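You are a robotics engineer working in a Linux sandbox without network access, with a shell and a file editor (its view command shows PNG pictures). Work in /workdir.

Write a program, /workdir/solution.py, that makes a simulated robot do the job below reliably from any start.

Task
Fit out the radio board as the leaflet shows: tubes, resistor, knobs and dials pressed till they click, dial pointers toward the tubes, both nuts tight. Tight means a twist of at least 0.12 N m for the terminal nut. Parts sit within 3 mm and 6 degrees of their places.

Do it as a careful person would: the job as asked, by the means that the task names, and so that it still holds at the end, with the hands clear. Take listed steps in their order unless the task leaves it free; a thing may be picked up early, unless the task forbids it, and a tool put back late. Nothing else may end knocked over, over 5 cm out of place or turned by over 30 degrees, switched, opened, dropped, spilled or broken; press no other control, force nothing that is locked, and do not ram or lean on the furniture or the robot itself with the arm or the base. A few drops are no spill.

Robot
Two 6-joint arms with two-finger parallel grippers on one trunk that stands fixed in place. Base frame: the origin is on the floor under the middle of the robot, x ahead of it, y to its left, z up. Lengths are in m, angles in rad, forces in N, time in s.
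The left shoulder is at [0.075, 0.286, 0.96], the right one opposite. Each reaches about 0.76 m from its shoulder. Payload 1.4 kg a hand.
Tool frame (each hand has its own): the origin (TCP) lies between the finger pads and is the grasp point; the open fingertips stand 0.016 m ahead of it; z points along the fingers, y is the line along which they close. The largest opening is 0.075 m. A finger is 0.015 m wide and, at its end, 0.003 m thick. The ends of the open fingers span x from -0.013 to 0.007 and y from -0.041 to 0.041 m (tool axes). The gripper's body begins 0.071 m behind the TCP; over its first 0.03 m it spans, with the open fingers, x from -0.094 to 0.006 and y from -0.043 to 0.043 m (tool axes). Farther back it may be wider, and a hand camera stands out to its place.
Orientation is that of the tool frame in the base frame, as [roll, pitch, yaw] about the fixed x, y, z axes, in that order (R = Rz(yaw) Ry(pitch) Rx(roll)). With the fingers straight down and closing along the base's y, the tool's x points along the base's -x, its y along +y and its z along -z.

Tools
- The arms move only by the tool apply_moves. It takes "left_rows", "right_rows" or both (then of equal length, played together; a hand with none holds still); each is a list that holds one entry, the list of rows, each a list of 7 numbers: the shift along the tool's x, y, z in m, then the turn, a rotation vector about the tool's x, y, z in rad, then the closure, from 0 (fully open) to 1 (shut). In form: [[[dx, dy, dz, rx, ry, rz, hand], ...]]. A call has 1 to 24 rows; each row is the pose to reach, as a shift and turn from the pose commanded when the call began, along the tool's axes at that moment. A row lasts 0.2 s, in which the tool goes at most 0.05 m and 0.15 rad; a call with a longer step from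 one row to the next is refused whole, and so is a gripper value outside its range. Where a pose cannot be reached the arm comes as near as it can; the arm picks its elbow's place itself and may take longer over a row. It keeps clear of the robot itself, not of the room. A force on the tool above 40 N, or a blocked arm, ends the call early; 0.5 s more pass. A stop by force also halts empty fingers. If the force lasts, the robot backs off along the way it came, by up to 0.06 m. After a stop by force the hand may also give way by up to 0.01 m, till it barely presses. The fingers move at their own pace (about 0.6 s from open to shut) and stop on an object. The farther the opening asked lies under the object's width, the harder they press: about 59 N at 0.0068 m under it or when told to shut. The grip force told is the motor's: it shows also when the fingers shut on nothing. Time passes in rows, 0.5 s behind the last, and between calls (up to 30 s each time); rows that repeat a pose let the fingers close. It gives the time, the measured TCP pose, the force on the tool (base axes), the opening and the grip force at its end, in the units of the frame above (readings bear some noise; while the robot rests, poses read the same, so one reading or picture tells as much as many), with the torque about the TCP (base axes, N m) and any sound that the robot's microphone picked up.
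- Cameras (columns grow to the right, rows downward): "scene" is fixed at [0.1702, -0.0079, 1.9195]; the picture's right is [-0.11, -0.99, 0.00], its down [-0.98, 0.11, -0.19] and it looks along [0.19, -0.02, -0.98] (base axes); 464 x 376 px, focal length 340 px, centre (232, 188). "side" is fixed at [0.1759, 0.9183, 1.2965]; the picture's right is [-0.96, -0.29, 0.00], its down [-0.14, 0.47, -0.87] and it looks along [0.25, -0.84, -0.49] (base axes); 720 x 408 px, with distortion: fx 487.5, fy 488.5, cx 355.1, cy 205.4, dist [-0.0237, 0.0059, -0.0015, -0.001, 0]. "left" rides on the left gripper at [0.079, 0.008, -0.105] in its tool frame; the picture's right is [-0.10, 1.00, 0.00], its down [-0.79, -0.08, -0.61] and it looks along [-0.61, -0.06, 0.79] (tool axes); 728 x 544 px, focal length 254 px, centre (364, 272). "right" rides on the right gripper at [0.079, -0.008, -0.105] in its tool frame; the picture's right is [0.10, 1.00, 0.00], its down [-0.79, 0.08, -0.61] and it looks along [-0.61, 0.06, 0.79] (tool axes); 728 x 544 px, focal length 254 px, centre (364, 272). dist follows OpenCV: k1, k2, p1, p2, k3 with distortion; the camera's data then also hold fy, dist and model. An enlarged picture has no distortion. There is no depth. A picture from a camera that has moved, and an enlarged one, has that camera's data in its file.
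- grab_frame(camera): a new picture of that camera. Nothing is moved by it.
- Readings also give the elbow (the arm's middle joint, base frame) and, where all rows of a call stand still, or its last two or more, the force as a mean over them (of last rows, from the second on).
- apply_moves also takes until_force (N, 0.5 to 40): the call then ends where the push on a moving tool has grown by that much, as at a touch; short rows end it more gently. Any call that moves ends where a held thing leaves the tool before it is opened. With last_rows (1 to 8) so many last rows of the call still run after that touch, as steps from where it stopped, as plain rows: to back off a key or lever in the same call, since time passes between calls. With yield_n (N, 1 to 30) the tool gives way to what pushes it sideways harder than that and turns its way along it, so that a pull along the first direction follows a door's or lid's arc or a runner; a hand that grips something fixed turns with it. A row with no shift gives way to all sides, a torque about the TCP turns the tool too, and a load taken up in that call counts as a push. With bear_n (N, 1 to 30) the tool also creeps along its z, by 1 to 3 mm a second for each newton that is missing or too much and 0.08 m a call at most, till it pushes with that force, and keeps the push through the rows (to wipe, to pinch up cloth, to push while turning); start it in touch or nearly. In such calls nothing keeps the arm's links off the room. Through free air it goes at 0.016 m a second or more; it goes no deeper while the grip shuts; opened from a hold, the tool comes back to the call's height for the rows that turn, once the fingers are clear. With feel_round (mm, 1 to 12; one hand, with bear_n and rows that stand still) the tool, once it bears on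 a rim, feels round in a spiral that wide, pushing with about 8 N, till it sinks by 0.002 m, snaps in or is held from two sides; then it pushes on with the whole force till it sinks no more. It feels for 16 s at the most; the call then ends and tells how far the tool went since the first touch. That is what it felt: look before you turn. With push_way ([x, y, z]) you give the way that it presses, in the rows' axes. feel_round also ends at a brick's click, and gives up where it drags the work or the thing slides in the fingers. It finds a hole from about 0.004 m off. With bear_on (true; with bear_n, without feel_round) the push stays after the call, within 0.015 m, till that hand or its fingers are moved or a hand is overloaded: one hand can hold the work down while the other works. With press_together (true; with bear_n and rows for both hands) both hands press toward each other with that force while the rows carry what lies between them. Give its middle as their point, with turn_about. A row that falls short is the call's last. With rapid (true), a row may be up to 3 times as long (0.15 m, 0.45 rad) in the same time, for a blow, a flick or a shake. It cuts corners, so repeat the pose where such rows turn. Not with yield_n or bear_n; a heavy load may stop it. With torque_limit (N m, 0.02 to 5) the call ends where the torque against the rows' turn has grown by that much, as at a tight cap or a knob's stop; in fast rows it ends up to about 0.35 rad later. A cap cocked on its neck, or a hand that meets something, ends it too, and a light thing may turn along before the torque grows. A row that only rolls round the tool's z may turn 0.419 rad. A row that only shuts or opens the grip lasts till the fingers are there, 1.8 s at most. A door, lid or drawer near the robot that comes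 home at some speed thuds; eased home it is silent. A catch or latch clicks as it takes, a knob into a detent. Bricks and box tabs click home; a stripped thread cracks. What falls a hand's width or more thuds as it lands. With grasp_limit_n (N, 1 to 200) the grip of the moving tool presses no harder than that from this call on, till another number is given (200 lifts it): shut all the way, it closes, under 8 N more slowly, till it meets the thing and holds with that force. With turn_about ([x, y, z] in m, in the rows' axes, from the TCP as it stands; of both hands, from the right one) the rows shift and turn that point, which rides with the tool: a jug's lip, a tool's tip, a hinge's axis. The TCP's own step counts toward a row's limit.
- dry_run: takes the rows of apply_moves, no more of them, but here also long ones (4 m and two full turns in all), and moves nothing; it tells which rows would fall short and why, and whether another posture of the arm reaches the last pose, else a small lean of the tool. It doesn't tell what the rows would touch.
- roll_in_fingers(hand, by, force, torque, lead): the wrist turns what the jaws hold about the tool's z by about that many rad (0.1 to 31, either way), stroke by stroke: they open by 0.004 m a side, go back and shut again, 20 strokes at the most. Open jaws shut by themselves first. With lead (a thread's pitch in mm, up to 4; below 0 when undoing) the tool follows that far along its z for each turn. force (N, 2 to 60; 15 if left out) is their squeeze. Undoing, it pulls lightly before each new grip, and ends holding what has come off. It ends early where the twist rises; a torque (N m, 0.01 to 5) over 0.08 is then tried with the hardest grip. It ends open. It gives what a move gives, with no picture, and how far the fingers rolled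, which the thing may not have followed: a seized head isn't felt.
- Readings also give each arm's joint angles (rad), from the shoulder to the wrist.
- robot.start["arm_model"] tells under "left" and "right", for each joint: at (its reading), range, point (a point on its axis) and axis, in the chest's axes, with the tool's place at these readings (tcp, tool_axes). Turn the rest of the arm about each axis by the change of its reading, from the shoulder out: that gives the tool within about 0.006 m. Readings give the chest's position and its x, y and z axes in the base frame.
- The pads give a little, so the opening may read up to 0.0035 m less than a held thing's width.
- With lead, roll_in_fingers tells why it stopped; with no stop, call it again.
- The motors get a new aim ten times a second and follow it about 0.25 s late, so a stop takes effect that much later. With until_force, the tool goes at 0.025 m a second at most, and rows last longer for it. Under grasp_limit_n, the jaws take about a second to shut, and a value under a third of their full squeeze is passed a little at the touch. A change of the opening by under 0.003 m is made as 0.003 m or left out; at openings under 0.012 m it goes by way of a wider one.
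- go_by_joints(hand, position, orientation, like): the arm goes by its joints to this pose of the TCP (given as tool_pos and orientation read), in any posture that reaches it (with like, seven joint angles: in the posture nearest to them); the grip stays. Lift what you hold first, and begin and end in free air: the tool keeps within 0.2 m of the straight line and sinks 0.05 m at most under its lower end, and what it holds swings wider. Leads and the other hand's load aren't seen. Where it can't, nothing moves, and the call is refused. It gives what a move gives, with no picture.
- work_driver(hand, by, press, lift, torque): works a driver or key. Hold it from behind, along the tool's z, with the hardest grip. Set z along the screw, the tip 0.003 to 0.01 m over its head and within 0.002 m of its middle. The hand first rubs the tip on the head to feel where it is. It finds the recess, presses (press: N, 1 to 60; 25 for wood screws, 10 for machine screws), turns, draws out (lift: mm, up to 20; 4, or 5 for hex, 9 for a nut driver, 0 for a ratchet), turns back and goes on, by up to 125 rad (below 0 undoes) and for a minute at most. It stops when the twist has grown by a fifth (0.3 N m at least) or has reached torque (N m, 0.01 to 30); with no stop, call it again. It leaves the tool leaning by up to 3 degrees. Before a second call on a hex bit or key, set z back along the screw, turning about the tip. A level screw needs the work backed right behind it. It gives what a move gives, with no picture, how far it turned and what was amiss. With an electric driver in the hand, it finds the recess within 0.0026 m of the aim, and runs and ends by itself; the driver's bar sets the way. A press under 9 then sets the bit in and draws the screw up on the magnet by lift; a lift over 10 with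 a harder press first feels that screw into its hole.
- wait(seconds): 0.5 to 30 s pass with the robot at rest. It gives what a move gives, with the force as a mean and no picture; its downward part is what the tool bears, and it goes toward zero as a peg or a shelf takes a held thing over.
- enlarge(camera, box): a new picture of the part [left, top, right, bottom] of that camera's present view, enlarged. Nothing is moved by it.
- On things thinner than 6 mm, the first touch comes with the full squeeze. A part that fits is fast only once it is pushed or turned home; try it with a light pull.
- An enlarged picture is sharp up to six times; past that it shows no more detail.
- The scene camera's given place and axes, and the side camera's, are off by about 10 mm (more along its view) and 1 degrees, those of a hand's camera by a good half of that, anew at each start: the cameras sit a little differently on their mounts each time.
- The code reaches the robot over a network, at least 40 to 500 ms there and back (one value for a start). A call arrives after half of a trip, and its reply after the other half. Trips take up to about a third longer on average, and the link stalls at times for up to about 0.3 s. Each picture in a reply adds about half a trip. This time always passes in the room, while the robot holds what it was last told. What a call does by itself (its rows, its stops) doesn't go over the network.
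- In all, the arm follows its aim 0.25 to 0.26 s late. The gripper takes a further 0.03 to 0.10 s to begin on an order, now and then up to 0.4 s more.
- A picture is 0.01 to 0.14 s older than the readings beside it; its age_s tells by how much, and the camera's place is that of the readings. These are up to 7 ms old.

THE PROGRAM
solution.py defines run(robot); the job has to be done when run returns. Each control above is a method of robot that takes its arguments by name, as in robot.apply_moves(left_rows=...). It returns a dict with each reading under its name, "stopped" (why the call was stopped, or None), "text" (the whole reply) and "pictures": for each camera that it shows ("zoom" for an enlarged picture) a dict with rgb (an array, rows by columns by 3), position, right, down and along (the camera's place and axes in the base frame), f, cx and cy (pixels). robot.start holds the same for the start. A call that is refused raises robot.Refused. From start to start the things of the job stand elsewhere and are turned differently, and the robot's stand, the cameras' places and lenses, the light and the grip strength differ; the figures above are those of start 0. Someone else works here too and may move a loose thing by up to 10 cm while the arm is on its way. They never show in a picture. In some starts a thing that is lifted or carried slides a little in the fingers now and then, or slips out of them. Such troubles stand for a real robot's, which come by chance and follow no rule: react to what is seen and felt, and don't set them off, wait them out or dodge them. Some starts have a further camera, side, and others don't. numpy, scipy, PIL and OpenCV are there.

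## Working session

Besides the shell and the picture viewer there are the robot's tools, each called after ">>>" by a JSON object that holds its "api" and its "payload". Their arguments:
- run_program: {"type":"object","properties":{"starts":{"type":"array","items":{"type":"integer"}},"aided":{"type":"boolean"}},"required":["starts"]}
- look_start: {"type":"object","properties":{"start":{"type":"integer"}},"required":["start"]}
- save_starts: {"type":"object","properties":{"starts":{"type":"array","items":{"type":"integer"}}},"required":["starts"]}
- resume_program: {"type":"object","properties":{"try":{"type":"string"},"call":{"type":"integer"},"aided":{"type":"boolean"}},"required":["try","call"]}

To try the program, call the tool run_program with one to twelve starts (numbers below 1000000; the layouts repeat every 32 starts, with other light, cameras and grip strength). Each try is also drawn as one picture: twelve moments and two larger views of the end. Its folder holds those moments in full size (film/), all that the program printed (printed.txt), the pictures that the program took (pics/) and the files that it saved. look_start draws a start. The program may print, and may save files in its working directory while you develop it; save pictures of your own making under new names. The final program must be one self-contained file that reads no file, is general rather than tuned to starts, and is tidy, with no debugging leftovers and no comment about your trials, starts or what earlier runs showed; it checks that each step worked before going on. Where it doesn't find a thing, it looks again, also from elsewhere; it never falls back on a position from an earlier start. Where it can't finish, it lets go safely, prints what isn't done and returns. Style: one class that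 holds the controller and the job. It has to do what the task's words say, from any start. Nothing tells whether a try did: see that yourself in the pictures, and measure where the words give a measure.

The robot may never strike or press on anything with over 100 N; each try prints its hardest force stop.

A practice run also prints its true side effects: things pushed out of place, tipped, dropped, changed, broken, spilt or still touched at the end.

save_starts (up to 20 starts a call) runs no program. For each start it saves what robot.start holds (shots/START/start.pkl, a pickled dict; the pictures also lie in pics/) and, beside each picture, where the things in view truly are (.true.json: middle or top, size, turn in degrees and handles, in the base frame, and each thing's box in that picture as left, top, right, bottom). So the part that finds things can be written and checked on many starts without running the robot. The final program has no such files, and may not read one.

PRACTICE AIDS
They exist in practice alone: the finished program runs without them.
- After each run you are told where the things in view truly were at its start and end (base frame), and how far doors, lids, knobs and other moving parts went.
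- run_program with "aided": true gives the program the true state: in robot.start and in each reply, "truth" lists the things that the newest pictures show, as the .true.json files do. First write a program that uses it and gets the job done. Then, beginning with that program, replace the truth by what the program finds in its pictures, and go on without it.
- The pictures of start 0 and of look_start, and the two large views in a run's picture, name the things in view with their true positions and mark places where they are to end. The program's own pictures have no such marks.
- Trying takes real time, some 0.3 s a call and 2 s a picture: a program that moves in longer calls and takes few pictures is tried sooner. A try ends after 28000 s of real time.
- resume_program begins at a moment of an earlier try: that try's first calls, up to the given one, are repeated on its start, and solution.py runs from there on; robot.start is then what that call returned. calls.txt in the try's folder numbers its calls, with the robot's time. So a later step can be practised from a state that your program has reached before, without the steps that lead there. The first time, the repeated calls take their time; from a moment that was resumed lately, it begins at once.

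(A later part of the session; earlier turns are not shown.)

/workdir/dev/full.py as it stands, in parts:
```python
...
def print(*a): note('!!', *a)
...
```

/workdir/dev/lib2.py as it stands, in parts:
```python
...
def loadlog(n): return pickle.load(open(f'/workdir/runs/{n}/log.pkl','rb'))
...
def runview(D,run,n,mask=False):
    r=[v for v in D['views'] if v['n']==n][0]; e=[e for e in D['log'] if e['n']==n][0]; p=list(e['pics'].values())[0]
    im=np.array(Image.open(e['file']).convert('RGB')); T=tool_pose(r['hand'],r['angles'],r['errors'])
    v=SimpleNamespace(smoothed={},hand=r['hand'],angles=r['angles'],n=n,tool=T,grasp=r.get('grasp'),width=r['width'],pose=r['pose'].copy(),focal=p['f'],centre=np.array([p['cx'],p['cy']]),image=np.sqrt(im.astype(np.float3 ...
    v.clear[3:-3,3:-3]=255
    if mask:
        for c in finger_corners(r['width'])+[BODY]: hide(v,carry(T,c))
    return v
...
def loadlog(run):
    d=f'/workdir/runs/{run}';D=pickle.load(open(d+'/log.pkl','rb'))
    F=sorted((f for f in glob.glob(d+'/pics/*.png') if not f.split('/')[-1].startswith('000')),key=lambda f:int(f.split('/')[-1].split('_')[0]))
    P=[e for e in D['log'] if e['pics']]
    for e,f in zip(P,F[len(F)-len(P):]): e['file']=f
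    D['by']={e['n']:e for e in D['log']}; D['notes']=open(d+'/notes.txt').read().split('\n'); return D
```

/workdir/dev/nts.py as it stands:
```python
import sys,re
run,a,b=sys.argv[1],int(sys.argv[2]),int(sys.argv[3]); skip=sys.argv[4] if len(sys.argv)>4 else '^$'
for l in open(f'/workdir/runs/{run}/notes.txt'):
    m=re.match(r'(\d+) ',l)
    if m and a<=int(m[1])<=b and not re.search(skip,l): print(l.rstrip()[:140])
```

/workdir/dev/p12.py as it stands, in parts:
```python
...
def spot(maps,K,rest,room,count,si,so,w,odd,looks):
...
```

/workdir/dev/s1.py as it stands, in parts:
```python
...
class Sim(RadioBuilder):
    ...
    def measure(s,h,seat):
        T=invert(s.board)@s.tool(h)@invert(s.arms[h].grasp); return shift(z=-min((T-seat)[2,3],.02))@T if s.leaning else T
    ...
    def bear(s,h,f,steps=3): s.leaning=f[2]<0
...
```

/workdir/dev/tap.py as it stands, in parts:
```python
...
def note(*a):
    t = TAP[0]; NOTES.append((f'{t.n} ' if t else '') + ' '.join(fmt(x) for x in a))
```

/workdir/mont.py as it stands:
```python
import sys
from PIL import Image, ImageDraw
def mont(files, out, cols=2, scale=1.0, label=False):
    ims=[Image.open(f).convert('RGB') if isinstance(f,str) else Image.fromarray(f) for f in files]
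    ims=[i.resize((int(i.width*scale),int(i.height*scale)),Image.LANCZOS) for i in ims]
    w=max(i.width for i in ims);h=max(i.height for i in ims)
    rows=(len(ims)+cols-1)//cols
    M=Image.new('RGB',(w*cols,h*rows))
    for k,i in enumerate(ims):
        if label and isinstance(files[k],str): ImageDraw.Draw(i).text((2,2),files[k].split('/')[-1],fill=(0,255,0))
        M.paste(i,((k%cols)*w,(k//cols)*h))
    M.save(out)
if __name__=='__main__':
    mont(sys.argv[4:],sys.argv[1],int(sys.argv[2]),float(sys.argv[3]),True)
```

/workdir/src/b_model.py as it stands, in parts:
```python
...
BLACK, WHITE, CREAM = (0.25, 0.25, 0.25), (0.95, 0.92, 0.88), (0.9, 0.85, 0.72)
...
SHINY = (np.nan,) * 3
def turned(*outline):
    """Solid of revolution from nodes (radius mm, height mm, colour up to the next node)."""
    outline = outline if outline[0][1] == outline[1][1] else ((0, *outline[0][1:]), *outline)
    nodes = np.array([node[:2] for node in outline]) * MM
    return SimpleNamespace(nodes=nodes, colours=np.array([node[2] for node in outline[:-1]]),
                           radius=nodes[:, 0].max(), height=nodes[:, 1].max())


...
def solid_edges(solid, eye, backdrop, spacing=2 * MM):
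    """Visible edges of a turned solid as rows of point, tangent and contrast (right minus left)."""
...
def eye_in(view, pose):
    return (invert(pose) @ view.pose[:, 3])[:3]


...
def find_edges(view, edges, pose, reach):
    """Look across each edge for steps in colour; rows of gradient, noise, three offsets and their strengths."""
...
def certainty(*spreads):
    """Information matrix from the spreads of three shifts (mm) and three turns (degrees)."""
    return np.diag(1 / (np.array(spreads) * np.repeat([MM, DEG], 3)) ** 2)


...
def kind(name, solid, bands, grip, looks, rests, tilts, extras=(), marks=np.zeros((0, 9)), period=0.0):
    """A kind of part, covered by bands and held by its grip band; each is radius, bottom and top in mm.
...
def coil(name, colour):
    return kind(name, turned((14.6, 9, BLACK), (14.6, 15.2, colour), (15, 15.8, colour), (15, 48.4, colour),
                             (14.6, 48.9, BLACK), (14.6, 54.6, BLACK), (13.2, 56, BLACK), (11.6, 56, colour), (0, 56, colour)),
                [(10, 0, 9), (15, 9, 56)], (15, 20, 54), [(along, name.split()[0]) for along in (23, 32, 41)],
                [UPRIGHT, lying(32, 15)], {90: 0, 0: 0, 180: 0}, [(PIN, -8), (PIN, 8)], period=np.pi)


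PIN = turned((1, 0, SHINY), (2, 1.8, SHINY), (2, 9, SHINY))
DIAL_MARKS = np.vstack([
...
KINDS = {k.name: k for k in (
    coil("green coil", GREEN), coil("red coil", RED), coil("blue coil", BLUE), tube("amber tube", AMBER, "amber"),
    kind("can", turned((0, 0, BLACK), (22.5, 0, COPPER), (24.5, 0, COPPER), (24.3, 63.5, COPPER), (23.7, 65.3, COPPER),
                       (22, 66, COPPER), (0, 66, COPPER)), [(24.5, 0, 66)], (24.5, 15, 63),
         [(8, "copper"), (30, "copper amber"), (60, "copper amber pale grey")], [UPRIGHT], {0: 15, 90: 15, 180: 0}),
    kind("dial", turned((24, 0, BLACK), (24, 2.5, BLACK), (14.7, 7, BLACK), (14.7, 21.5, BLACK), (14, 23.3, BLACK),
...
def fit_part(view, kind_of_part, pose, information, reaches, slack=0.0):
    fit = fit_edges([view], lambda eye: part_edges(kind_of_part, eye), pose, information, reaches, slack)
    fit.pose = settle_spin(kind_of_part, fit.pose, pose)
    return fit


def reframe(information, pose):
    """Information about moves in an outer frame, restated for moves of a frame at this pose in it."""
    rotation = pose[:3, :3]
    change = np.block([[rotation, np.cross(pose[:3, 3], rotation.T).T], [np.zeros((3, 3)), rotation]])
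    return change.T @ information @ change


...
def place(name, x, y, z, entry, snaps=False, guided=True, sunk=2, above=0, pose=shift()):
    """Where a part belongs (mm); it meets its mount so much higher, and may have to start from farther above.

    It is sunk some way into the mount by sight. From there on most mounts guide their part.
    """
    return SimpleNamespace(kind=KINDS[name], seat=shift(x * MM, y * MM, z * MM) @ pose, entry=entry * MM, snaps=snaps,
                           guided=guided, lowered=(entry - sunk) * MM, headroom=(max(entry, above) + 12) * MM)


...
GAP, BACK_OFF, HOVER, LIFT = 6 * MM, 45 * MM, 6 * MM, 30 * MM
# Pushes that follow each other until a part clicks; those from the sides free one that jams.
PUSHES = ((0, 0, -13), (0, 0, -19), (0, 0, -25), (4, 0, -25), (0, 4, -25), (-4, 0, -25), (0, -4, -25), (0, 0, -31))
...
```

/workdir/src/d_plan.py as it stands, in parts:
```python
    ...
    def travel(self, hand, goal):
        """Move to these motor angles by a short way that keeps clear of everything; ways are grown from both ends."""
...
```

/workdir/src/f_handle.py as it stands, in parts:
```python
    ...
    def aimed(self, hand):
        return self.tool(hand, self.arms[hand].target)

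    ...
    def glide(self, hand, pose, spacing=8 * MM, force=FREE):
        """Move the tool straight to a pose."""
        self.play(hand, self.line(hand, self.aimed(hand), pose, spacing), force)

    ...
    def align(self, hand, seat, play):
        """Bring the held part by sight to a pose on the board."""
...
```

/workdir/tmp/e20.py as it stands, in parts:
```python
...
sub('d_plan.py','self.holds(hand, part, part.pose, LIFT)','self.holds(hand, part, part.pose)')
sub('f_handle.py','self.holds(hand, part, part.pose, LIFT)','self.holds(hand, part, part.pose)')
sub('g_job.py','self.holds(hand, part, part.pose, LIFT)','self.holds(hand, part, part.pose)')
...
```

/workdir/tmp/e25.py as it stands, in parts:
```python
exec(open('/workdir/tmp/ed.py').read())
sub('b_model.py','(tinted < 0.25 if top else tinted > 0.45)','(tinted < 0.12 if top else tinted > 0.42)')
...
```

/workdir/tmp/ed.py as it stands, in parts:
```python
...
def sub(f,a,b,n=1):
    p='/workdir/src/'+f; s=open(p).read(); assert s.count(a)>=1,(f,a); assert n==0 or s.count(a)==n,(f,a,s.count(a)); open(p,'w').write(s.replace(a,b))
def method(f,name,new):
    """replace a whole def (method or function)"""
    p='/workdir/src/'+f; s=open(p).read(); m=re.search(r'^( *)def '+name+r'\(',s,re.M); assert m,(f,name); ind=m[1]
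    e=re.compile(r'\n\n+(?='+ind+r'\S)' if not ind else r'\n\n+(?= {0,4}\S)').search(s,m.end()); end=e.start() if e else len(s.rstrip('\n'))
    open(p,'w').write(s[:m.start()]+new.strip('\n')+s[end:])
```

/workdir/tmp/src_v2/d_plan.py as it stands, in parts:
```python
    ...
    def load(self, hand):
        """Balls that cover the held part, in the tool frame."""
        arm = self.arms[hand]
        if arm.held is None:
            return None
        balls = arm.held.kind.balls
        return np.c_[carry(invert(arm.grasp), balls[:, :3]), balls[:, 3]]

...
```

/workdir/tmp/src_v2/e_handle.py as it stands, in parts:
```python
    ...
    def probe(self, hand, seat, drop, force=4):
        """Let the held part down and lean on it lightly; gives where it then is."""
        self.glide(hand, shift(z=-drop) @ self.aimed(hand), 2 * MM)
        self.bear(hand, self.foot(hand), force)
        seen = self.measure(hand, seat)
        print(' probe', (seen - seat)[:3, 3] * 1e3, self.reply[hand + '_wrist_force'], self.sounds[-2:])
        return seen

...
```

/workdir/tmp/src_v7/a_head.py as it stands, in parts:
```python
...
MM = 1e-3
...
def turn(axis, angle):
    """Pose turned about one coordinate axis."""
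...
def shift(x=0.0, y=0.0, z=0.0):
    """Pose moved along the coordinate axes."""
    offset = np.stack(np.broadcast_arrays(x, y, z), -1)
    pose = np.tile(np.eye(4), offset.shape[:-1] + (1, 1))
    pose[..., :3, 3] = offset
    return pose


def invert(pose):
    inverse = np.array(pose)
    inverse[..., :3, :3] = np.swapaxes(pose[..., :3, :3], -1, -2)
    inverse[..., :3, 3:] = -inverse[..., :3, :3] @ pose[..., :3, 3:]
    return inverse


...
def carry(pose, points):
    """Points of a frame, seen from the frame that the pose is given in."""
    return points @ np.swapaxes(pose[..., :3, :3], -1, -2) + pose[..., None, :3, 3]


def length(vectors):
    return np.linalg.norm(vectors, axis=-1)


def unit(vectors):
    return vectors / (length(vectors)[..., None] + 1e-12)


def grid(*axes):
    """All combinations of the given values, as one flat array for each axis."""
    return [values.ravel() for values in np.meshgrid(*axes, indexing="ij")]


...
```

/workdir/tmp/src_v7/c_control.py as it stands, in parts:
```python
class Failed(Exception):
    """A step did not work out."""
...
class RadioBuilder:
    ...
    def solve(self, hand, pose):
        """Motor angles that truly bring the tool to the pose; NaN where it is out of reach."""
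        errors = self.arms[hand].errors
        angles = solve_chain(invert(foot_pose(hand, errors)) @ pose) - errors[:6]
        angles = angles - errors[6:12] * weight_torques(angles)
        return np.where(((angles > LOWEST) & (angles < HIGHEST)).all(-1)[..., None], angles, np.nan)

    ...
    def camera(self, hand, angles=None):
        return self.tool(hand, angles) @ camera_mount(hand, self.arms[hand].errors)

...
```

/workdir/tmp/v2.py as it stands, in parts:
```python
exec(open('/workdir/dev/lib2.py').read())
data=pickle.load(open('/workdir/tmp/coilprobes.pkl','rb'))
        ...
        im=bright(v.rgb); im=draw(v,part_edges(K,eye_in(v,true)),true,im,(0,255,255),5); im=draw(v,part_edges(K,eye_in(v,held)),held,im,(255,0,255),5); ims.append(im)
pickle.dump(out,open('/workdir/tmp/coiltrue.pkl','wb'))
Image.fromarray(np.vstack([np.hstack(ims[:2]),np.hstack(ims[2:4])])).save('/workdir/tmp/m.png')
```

View /workdir/tmp/m.png

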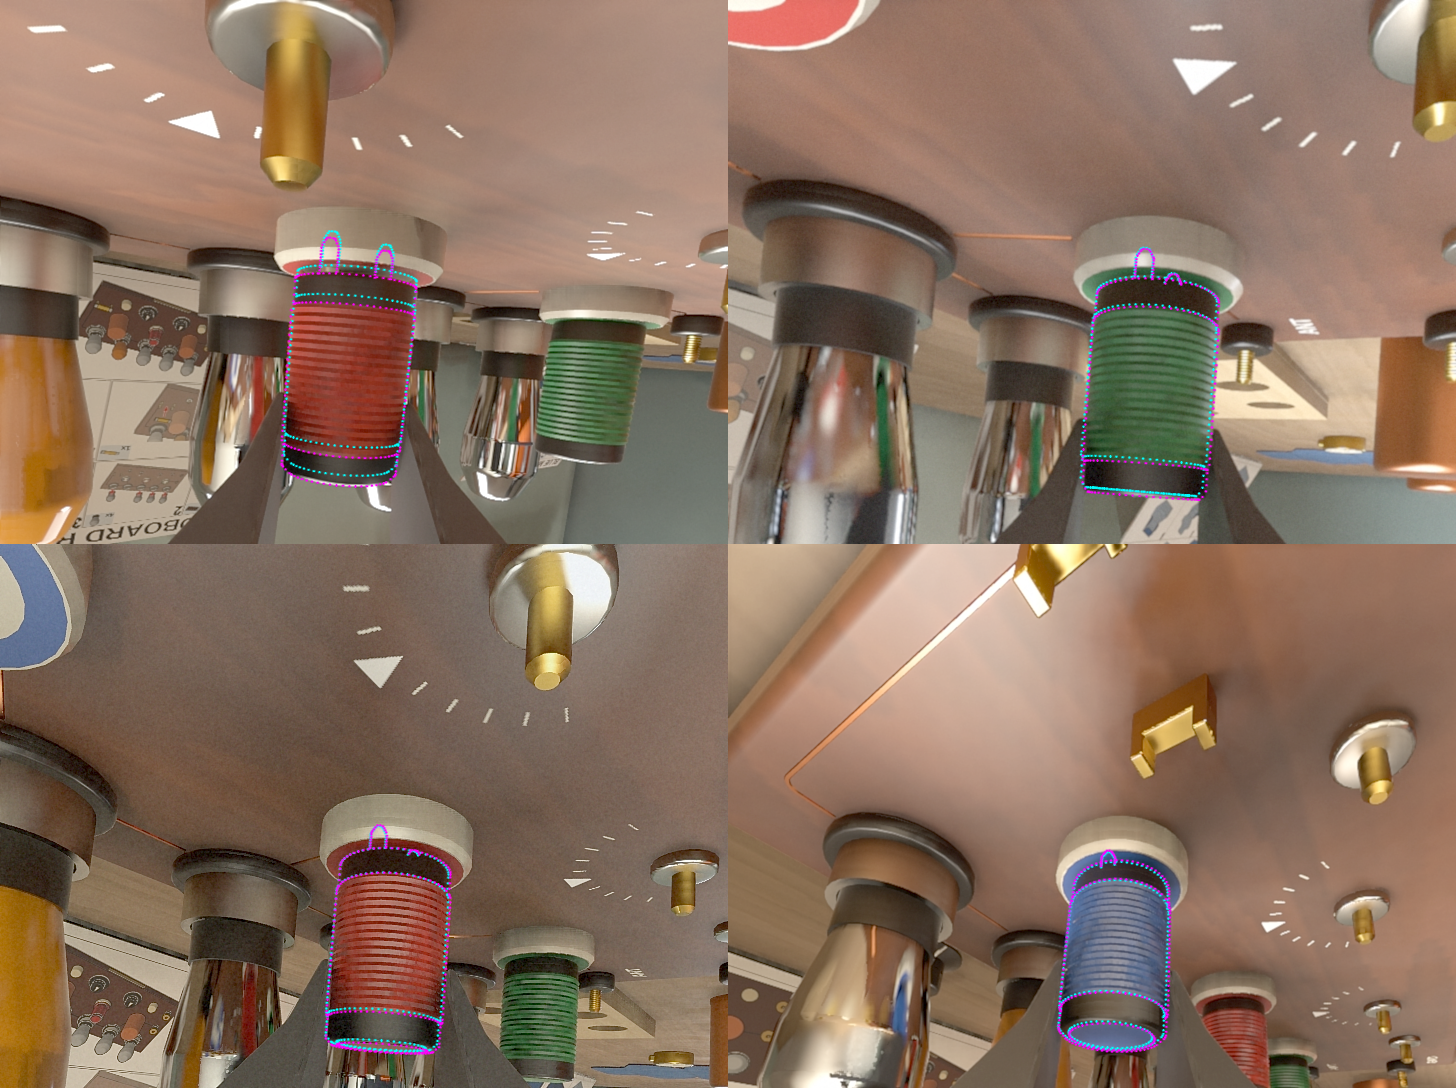

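```bash
cd /workdir && cat > tmp/v3.py <<'E'
exec(open('/workdir/dev/lib2.py').read())
out=pickle.load(open('/workdir/tmp/coiltrue.pkl','rb'))
V=[]
for run,n,name,cam,held,true,B in out:
    D=loadlog(run); v=runview(D,run,n,False); V.append((v,name,held,true))
    for k in ('rec',): delattr(v,k)
def mk(colour,r1,r2,z0,z1,z2,z3,r3):
    return turned((r1,z0,BLACK),(r1,z1,colour),(r2,z1+.6,colour),(r2,z2-.5,colour),(r1,z2,BLACK),(r1,z3-1.4,BLACK),(r1-1.4,z3,BLACK),(r3,z3,colour),(0,z3,colour))
import collections
R=collections.defaultdict(list)
for v,name,held,true in V:
    K=KINDS[name]
    e=invert(v.pose)@true@(0,0,.03,1); r=v.pose[:3,:3]@unit(e[:3]); d=(held-true)[:3,3]
    pose=shift(*(r*2.3e-3))@held
    E=solid_edges(K.solid,eye_in(v,pose),np.array(SHINY),1.5*MM)
    for row in E:
        f=find_edges(v,row[None],pose,1.2*MM)
        if len(f) and f[0,10]>.5:
            rad=np.hypot(*row[:2]); z=row[2]
            if abs(row[5])>.5:
                key=('sil',round(z*1e3/8)*8); s=f[0,:3]@np.r_[row[:2]/rad,0]
                R[key].append(f[0,7]/s*1e3)
            else:
                key=('ring',round(rad*1e3,1),round(z*1e3,1),'near' if row[:2]@eye_in(v,pose)[:2]>0 else 'far'); s=f[0,2]
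                if abs(s)>.6: R[key].append(f[0,7]/s*1e3)
for k in sorted(R,key=str): print(k,len(R[k]),'%.2f  iqr %.2f'%(np.median(R[k]),np.subtract(*np.percentile(R[k],[75,25]))))
E
OMP_NUM_THREADS=1 python tmp/v3.py
```

```text
('ring', np.float64(11.6), np.float64(56.0), 'far') 268 0.64  iqr 0.39
('ring', np.float64(11.6), np.float64(56.0), 'near') 361 -0.21  iqr 1.19
('ring', np.float64(13.2), np.float64(56.0), 'far') 444 0.30  iqr 0.60
('ring', np.float64(13.2), np.float64(56.0), 'near') 147 0.16  iqr 0.50
('ring', np.float64(14.6), np.float64(15.2), 'near') 516 -0.44  iqr 0.49
('ring', np.float64(14.6), np.float64(48.9), 'near') 580 0.21  iqr 0.30
('ring', np.float64(14.6), np.float64(54.6), 'far') 11 0.51  iqr 0.36
('ring', np.float64(14.6), np.float64(54.6), 'near') 4 -0.13  iqr 0.44
('ring', np.float64(14.6), np.float64(9.0), 'near') 501 -0.44  iqr 0.18
('ring', np.float64(15.0), np.float64(48.4), 'far') 6 0.08  iqr 0.84
('ring', np.float64(15.0), np.float64(48.4), 'near') 1 2.39  iqr 0.00
('sil', 16) 230 0.42  iqr 0.31
('sil', 24) 230 0.43  iqr 0.36
('sil', 32) 276 0.40  iqr 0.38
('sil', 40) 229 0.11  iqr 0.70
('sil', 48) 230 -0.11  iqr 0.52
('sil', 56) 138 0.10  iqr 0.80
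('sil', 8) 92 0.23  iqr 0.20
```

```bash
cd /workdir && cat > tmp/v4.py <<'E'
exec(open('/workdir/dev/lib2.py').read())
import copy
out=pickle.load(open('/workdir/tmp/coiltrue.pkl','rb'))
V=[]
for run,n,name,cam,held,true,B in out:
    D=loadlog(run); v=runview(D,run,n,False); V.append((v,name,held,true))
def mk(colour,r1,r2,z0,z1,z2,z3,r3):
    return turned((r1,z0,BLACK),(r1,z1,colour),(r2,z1+.6,colour),(r2,z2-.5,colour),(r1,z2,BLACK),(r1,z3-1.4,BLACK),(r1-1.4,z3,BLACK),(r3,z3,colour),(0,z3,colour))
for P in [(14.6,15,9,15.2,48.9,56,11.6),(14.85,15.35,8.6,14.8,49.1,56.3,11.8),(14.8,15.25,8.5,14.7,49,56.2,11.8),(14.8,15.3,8.6,14.8,49,56,11.8)]:
    res=[]
    for v,name,held,true in V:
        K=copy.copy(KINDS[name]); K.solid=mk(tuple(K.solid.colours[-1]),*P)
        e=invert(v.pose)@true@(0,0,.03,1); r=v.pose[:3,:3]@unit(e[:3])
        start=shift(*(r*1.1e-3))@held; taken=invert(v.tool)@start
        fit=fit_part(v,K,start,reframe(certainty(3,3,3,.7,.6,.7),taken),(4,2,1,.6),.3*MM)
        d=(fit.pose-true)[:3,3]; res.append((d@r*1e3,length(d-r*(d@r))*1e3,d[2]*1e3,fit.share))
    res=np.array(res); print(P,res.mean(0),res.std(0))
E
OMP_NUM_THREADS=1 python tmp/v4.py
```

```text
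(14.6, 15, 9, 15.2, 48.9, 56, 11.6) [-2.25  0.73  1.    0.79] [0.51 0.43 0.51 0.05]
(14.85, 15.35, 8.6, 14.8, 49.1, 56.3, 11.8) [0.04 0.8  0.48 0.8 ] [0.52 0.46 0.53 0.05]
(14.8, 15.25, 8.5, 14.7, 49, 56.2, 11.8) [-0.15  0.84  0.61  0.8 ] [0.53 0.47 0.53 0.05]
(14.8, 15.3, 8.6, 14.8, 49, 56, 11.8) [-0.64  0.87  0.78  0.8 ] [0.58 0.46 0.51 0.05]
```

```bash
cd /workdir && python dev/nts.py 031_start77 771 830 'board' | head -50; python dev/nts.py 033_start107 241 300 'board|align' | head -30;  python dev/nts.py 033_start103 882 930 'board|align|held' | head
```

```text
771   held [0.1 0.5 1.2 0.8 -0.2 0.0] (0.83 0.86) 0
771 destination 0.12
771 insert lean 47 to -12 cam 47 tilt -0
774   held [0.4 -1.4 -0.0 0.1 0.6 -0.0] (0.82 0.84) 0
774  align [-0.3 -2.0 -6.6] [-0.3 -0.7 -0.0]
777   held [-0.2 1.3 2.1 0.3 -0.2 0.0] (0.84 0.87) 0
777  align [-1.1 -4.4 -3.3] [-0.3 -0.2 -0.0]
779   held [-0.0 0.9 1.4 0.5 -0.0 0.0] (0.83 0.87) 0
779  align [-0.5 -0.5 -1.2] [-0.4 0.1 0.0]
781   held [-0.1 1.0 1.7 0.5 -0.0 0.0] (0.84 0.86) 0
781  probe [0.3 1.6 0.7] (0.60 -0.80 0.70) (None None)
784   held [-0.1 1.1 1.8 0.5 -0.1 0.0] (0.83 0.87) 0
784  align [-1.2 0.5 -4.7] [-0.5 -0.0 -0.0]
786   held [-0.1 0.9 1.5 0.5 0.1 -0.0] (0.83 0.86) 0
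786  align [-0.5 1.0 1.3] [0.1 -0.0 0.0]
788   held [-0.1 1.1 1.8 0.5 -0.1 0.0] (0.84 0.88) 0
788  align [-0.6 0.0 1.3] [0.1 0.3 -0.0]
790   held [-0.1 0.9 1.6 0.5 0.1 -0.0] (0.81 0.84) 0
790  probe [1.0 1.6 2.3] (0.50 -0.70 0.00) (None None)
793   held [-0.1 0.8 1.5 0.5 -0.1 0.0] (0.82 0.80) 0
793  align [1.7 1.0 1.8] [0.1 0.1 -0.0]
795   held [-0.2 1.3 2.0 0.4 -0.2 0.0] (0.85 0.88) 0
795  align [-1.7 -2.3 -4.5] [-0.3 0.1 0.0]
797   held [-0.1 1.0 1.5 0.6 -0.0 0.0] (0.84 0.86) 0
797  align [0.5 0.7 -0.1] [0.0 0.1 -0.0]
799   held [-0.1 1.0 1.7 0.6 0.0 -0.0] (0.84 0.89) 0
799  probe [0.2 1.1 5.8] (-0.50 0.30 1.70) (None None)
802   held [-0.1 1.1 1.7 0.4 -0.1 0.0] (0.81 0.86) 0
802  align [-0.4 1.0 0.1] [0.2 -0.0 0.0]
804   held [-0.1 1.2 1.9 0.3 -0.3 0.0] (0.82 0.85) 0
804  align [0.8 -0.3 2.9] [-0.2 0.2 0.0]
806   held [-0.1 1.1 1.9 0.4 -0.2 0.0] (0.83 0.88) 0
806  align [-0.6 -0.6 -1.2] [-0.3 -0.1 -0.0]
808   held [-0.1 0.7 1.5 0.6 0.2 -0.0] (0.83 0.88) 0
808  probe [2.0 1.3 5.7] (0.10 -0.60 1.50) (None None)
811   held [-0.1 1.0 1.6 0.5 0.0 -0.0] (0.83 0.85) 0
811  align [1.8 0.9 -0.2] [-0.2 -0.4 -0.0]
813   held [-0.1 1.0 1.8 0.5 0.0 -0.0] (0.82 0.87) 0
813  align [-0.7 0.2 -0.6] [0.0 0.1 -0.0]
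815   held [-0.2 0.9 1.6 0.6 0.1 -0.0] (0.86 0.86) 0
815  probe [-0.1 0.3 6.8] (-0.40 0.60 1.00) (None None)
818   held [-0.1 1.3 1.9 0.3 -0.3 0.0] (0.81 0.86) 0
818  align [-0.7 -2.4 1.5] [0.3 0.5 -0.0]
820   held [-0.1 1.0 1.7 0.5 -0.1 0.0] (0.83 0.83) 0
820  align [0.5 0.4 0.1] [0.0 -0.5 0.0]
822   held [-0.1 0.9 1.5 0.5 0.0 0.0] (0.84 0.87) 0
822  probe [0.2 2.0 1.5] (-3.20 2.40 0.00) (None None)
825   held [-0.2 1.2 1.8 0.3 -0.1 0.0] (0.81 0.83) 0
825  align [1.0 1.7 -0.9] [0.0 -0.2 0.0]
827   held [-0.1 1.1 1.8 0.5 -0.1 0.0] (0.84 0.87) 0
241   held [-1.2 0.5 -1.0 0.3 0.3 -0.0] (0.80 0.84) 0
241 destination 0.08
241 insert lean 61 to -63 cam 61 tilt -0
245   held [-2.5 0.4 -0.6 0.2 0.4 -0.0] (0.83 0.85) 0
247   held [-2.0 0.3 -0.5 0.1 0.2 -0.0] (0.83 0.84) 0
250   held [0.4 -0.0 -0.8 0.3 -0.2 0.0] (0.75 0.80) 0
250  probe [-2.1 -0.8 10.6] (-1.40 -1.80 -1.20) (None None)
253   held [-1.9 0.2 -0.5 0.1 0.2 -0.0] (0.82 0.82) 0
255   held [-1.6 0.1 -0.6 -0.1 0.2 0.0] (0.81 0.81) 0
258   held [-0.8 0.0 -0.4 0.0 -0.4 0.0] (0.78 0.84) 0
258  probe [-0.9 -0.3 11.3] (1.50 -2.00 3.20) (None None)
261   held [-1.7 0.2 -0.7 0.0 0.2 -0.0] (0.80 0.83) 0
264   held [-1.4 0.1 -0.6 0.0 0.0 -0.0] (0.83 0.81) 0
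264  probe [0.2 -0.2 13.4] (3.80 -3.80 1.30) (None None)
267   held [-1.7 0.2 -0.5 0.0 0.1 -0.0] (0.83 0.84) 0
270   held [-0.3 -0.0 -0.7 0.0 -0.2 0.0] (0.77 0.82) 0
270  probe [-1.4 -0.6 11.2] (-1.00 -2.50 -1.20) (None None)
273   held [-2.2 0.3 -0.5 0.1 0.2 -0.0] (0.82 0.83) 0
275   held [-2.2 0.3 -0.6 0.2 0.2 -0.0] (0.81 0.82) 0
277   held [-2.2 0.3 -0.5 0.1 0.1 -0.0] (0.82 0.83) 0
279   held [-2.2 0.2 -0.5 0.1 0.2 -0.0] (0.83 0.84) 0
281   held [-2.2 0.3 -0.5 0.1 0.2 -0.0] (0.83 0.85) 0
284   held [-2.2 0.2 -0.5 0.1 0.2 -0.0] (0.85 0.84) 0
284  probe [0.2 0.8 13.0] (1.00 -4.50 1.50) (None None)
287   held [-2.3 0.3 -0.5 0.1 0.2 -0.0] (0.84 0.84) 0
289   held [-1.9 0.2 -0.5 0.0 0.1 -0.0] (0.82 0.81) 0
291   held [-2.2 0.3 -0.5 0.1 0.2 -0.0] (0.82 0.83) 0
294   held [-1.3 -0.1 -0.8 -0.2 0.2 0.0] (0.82 0.83) 0
294  probe [-0.5 -0.3 12.7] (-3.00 1.60 2.80) (None None)
297   held [-1.9 0.2 -0.6 0.0 0.2 -0.0] (0.80 0.82) 0
882 destination 2.88
882 insert lean 43 to -43 cam 43 tilt 1
892  probe [-1.3 -0.5 10.5] (0.10 4.10 2.90) (None None)
900  probe [1.2 -0.4 10.5] (-2.20 -7.90 3.60) (None None)
906  probe [-0.8 0.7 10.4] (-0.70 0.10 5.90) (None None)
914  probe [-0.4 0.2 10.5] (-1.50 -3.70 5.10) (None None)
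924  probe [0.7 -1.6 10.7] (-1.50 -2.50 3.50) (None None)
```

```bash
cd /workdir && cp -r src tmp/src_v8 && cat tmp/ed.py && python - <<'E'
exec(open('/workdir/tmp/ed.py').read())
sub('b_model','''    return kind(name, turned((14.6, 9, BLACK), (14.6, 15.2, colour), (15, 15.8, colour), (15, 48.4, colour),
                             (14.6, 48.9, BLACK), (14.6, 54.6, BLACK), (13.2, 56, BLACK), (11.6, 56, colour), (0, 56, colour)),''',
'''    return kind(name, turned((14.8, 8.5, BLACK), (14.8, 14.7, colour), (15.3, 15.3, colour), (15.3, 48.6, colour),
                             (14.8, 49.1, BLACK), (14.8, 54.8, BLACK), (13.4, 56.2, BLACK), (11.8, 56.2, colour),
                             (0, 56.2, colour)),''')
sub('b_model','(2, 1.8, SHINY), (2, 9, SHINY))','(2, 1.8, SHINY), (2, 8.5, SHINY))')
sub('b_model','''guided=guided, lowered=(entry - sunk) * MM, headroom=(max(entry, above) + 12) * MM)''',
'''guided=guided, lowered=(entry - sunk) * MM, headroom=(max(entry, above) + 12) * MM,
                           biting=(entry - 1.3) * MM, caught=(entry - max(2.5, 0.32 * entry)) * MM)''')
sub('b_model','''    It is sunk some way into the mount by sight. From there on most mounts guide their part.''',
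'''    It is sunk some way into the mount by sight. From there on most mounts guide their part:
    they bite below one height and have caught it for sure below another.''')
sub('b_model','''# Pushes that follow''','''# Where a mount may truly lie from where it is seen, along and across the line of sight, and how likely that is.
AIMS = np.array(grid(np.linspace(-3, 3, 13), np.linspace(-1.5, 1.5, 7), (0,))).T * MM
CHANCES = np.exp(-0.5 * length(AIMS / (1.6 * MM, 0.7 * MM, 1)) ** 2)
# Pushes that follow''')
method('f_handle','enter','''    def probe(self, hand, spot, seat):
        """Bear on a mount with the held part, harder if it only just bites; gives how far it is off its seat."""
        for push in (4, 10):
            if spot.guided:
                self.bear(hand, (0, 0, -push), 4)
            miss = (self.measure(hand, seat) - seat)[:3, 3]
            note(' probe', miss * 1e3, self.reply[hand + '_wrist_force'], push)
            if not (spot.guided and spot.caught <= miss[2] < spot.biting):
                break
        return miss

    def enter(self, hand, spot, seat):
        """Lower the held part into its mount; where it lands beside it, lift it and try the likeliest spot left."""
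        self.travel(hand, self.solve(hand, self.board @ shift(z=spot.headroom) @ seat @ self.arms[hand].grasp))
        if spot.headroom > spot.entry + 20 * MM:
            self.align(hand, shift(z=spot.headroom) @ seat, 2.5 * MM)
        self.glide(hand, shift(z=spot.entry + HOVER - spot.headroom) @ self.aimed(hand))
        sight = (seat - invert(self.board) @ self.camera(hand))[:2, 3]
        aims, chances, lead = carry(turn(Z, np.arctan2(sight[1], sight[0])), AIMS)[:, :2], CHANCES, np.zeros(2)
        for _ in range(8):
            aim = aims[chances.argmax()]
            seen = self.align(hand, shift(*(aim + lead), spot.entry + HOVER) @ seat, 1 * MM)
            top = self.aimed(hand)
            self.glide(hand, shift(z=spot.lowered - (seen - seat)[2, 3]) @ top, 2 * MM)
            miss = self.probe(hand, spot, seat)
            if spot.guided and miss[2] < spot.caught and length(miss[:2]) < 4.5 * MM:
                return self.glide(hand, shift(z=-spot.lowered) @ self.aimed(hand), force=(0, 0, -4))
            if not spot.guided and miss[2] < spot.lowered + 4 * MM and length(miss[:2]) < 1.5 * MM:
                return None
            self.glide(hand, top)
            near = np.exp(-0.5 * (length(aims - miss[:2]) / MM) ** 2)
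            if spot.guided and miss[2] < spot.biting:
                chances = chances * (near + 0.05)
            else:
                chances, lead = chances * (1.1 - near), np.clip(lead + 0.6 * (aim - miss[:2]), -2.5 * MM, 2.5 * MM)
        raise Failed("it does not go into its place")
''')
E
grep -n "def probe" -A45 src/f_handle.py | head -50; cat dev/s1.py | head -80
```

```text
import re
def sub(f,a,b,n=1):
    p='/workdir/src/'+f; s=open(p).read(); assert s.count(a)>=1,(f,a); assert n==0 or s.count(a)==n,(f,a,s.count(a)); open(p,'w').write(s.replace(a,b))
def method(f,name,new):
    """replace a whole def (method or function)"""
    p='/workdir/src/'+f; s=open(p).read(); m=re.search(r'^( *)def '+name+r'\(',s,re.M); assert m,(f,name); ind=m[1]
    e=re.compile(r'\n\n+(?='+ind+r'\S)' if not ind else r'\n\n+(?= {0,4}\S)').search(s,m.end()); end=e.start() if e else len(s.rstrip('\n'))
    open(p,'w').write(s[:m.start()]+new.strip('\n')+s[end:])
exec(open('dev/p5.py').read())
class Sim(RadioBuilder):
    def angles(s,h): return s.arms[h].target if hasattr(s,'arms') and h in s.arms else PARKED
    def play(s,h,path,force=FREE):
        a=s.arms[h]; path=np.array(path); assert not np.isnan(path).any(); a.target=path[-1]
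        s.reply=dict(s.reply); s.reply[h+'_width']=a.width; s.reply[h+'_gripper_force']=0; s.reply[h+'_wrist_force']=0
    def ease_in(s,h,pose,on): s.arms[h].target=s.line(h,pose,pose)[-1]; s.line(h,pose,on)
    def grip(s,h,w):
        s.arms[h].width=w; r=w or jaws(s.cur.kind,0); s.reply[h+'_width']=r; return r
    def look(s,h,points=None,box=None): return SimpleNamespace(hand=h,angles=s.arms[h].target,pose=s.camera(h))
    def hide_hand(s,v): return v
    def locate(s,p):
        if p.pose is None:
            T=s.left; t=np.arccos(T[2,2].clip(-1,1)); t=max(x for x in p.kind.tilts[:,0] if x<t+1e-3); pl=shift(*mid(p.kind,T)[:2],TABLE)@turn(Z,np.arctan2(T[1,2],T[0,2]))
            p.pose=pl@laid(p.kind,t)@turn(Z,1.0)
        s.cur=p; v=s.view_of(corners_of(p.kind,p.pose,.02),(24 if p.kind.extras else 55)*DEG,(.16,.4),[]); r=v.pose[:3,3]-mid(p.kind,p.pose); note('view',v.hand,length(r),np.arcsin(unit(r)[2])/DEG)
    def watch_table(s,p=None):
        if p: p.pose=s.left if getattr(s,'keep',None) is None else s.keep
    def inspect(s): s.keep=s.cur.pose
    def overview(s): pass
    def refit(s,v,k,pose): return SimpleNamespace(pose=pose,share=1)
    def see_held(s,h,around=None): s.reply[h+'_width']=jaws(s.arms[h].held.kind,0)
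    def measure(s,h,seat):
        T=invert(s.board)@s.tool(h)@invert(s.arms[h].grasp); return shift(z=-min((T-seat)[2,3],.02))@T if s.leaning else T
    leaning=False
    def leave(s,h,p): s.left=p.pose; super().leave(h,p)
    def see_pins(s,h):
        q=s.posture_to_show(h); s.travel(h,q); note('show',q)
    def bear(s,h,f,steps=3): s.leaning=f[2]<0
    def press(s,h): return True
    def see_seated(s,p,h=None,e=0): return shift(),p.pose
    def tighten(s,part):
        h,G=s.plan_strokes(part); part.pose=s.board@part.place.seat; s.grip(h,jaws(part.kind,.004)); s.travel(h,s.solve(h,shift(z=LIFT)@part.pose@G[len(G)//2])); part.pose=shift(z=-THREAD)@part.pose; s.arms[h].target=s.solve(h,shift(z=LIFT)@part.pose@G[-3]); len(G)<14 and print('   strokes',h,len(G),describe(part.pose@G[len(G)//2]))
    def drag(s,p,*k): a=mid(p.kind,p.pose); super().drag(p,*k); print('   drag',p.kind.name,a[:2],'->',mid(p.kind,p.pose)[:2],[n for n in NOTES if n.startswith('drag')][-1])
    def set_down(s,h,st=None): p=s.arms[h].held; a=mid(p.kind,s.tool(h)@invert(s.arms[h].grasp)); super().set_down(h,st); print('   down',p.kind.name,h,a[:2],'->',mid(p.kind,s.left)[:2],[n for n in NOTES if n.startswith('down')][-1])
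def sim(i):
    D=load(f'01[23]_start{i}'); b=Sim(Dummy()); b.board_lost=False; b.board_history=[D['board'][-1]]; b.reply={h+k:0 for h in SIDE for k in ('_width','_gripper_force')}
    for h in SIDE: b.arms[h].errors=D['arms'][h].errors; b.arms[h].target=PARKED
    b.walls,b.racks,b.table=pickle.load(open(f'tmp/furn{i}.pkl','rb'))
    for p,T in zip(b.parts,pickle.load(open(f'tmp/res{i}.pkl','rb'))):
        m=mid(p.kind,T); flip=shift(*m)@turn(Z,np.pi)@shift(*-m)@T
        if i==3 and is_upright(T) and 'tube' in p.kind.name: T=shift(.457,.335,TABLE+.005) if m[0]>.3 else shift(.197,.309,TABLE)@p.kind.rests[0]
        if i==4 and p.kind.name=='red coil': T=flip
        if i==8 and m[0]>.68 and 'silv' in p.kind.name: T=shift(.019,.011)@flip
        p.pose=T; p.last_seen=m
    return b
if __name__=='__main__':
  for i in map(int,sys.argv[1:]):
    t0=time.time(); b=sim(i); NOTES.clear(); print('START',i,b.board_history[-1])
    if os.environ.get('FLIP'):
        for k,p in enumerate(b.parts):
            if p.kind.name in('can','nut','knob','dial') or k==6: p.pose=shift(*mid(p.kind,p.pose)[:2],TABLE)@turn(Z,k)@laid(p.kind,p.kind.tilts[2 if k%2==0 else 1,0])
    for p in b.parts: b.persist(b.keep_reachable,p)
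    for k,p in enumerate(b.parts):
        note('==',k,p.kind.name); n=[0]
        def step(p):
            n[0]+=1
            return True if n[0]>5 else b.fit(p)
        b.persist(step,p)
        if not p.seated:
            print('   FAILED',k,p.kind.name,p.last_seen[:2],p.pose[:3,2] if p.pose is not None else None); p.pose=b.board@p.place.seat; p.done=True
            for a in b.arms.values(): a.held=None; a.target=PARKED
    open(f'tmp/notes{i}.txt','w').write('\n'.join(NOTES)); print('   time',round(time.time()-t0),flush=True)Traceback (most recent call last):
  File "<stdin>", line 2, in <module>
  File "<string>", line 3, in sub
FileNotFoundError: [Errno 2] No such file or directory: '/workdir/src/b_model'
```

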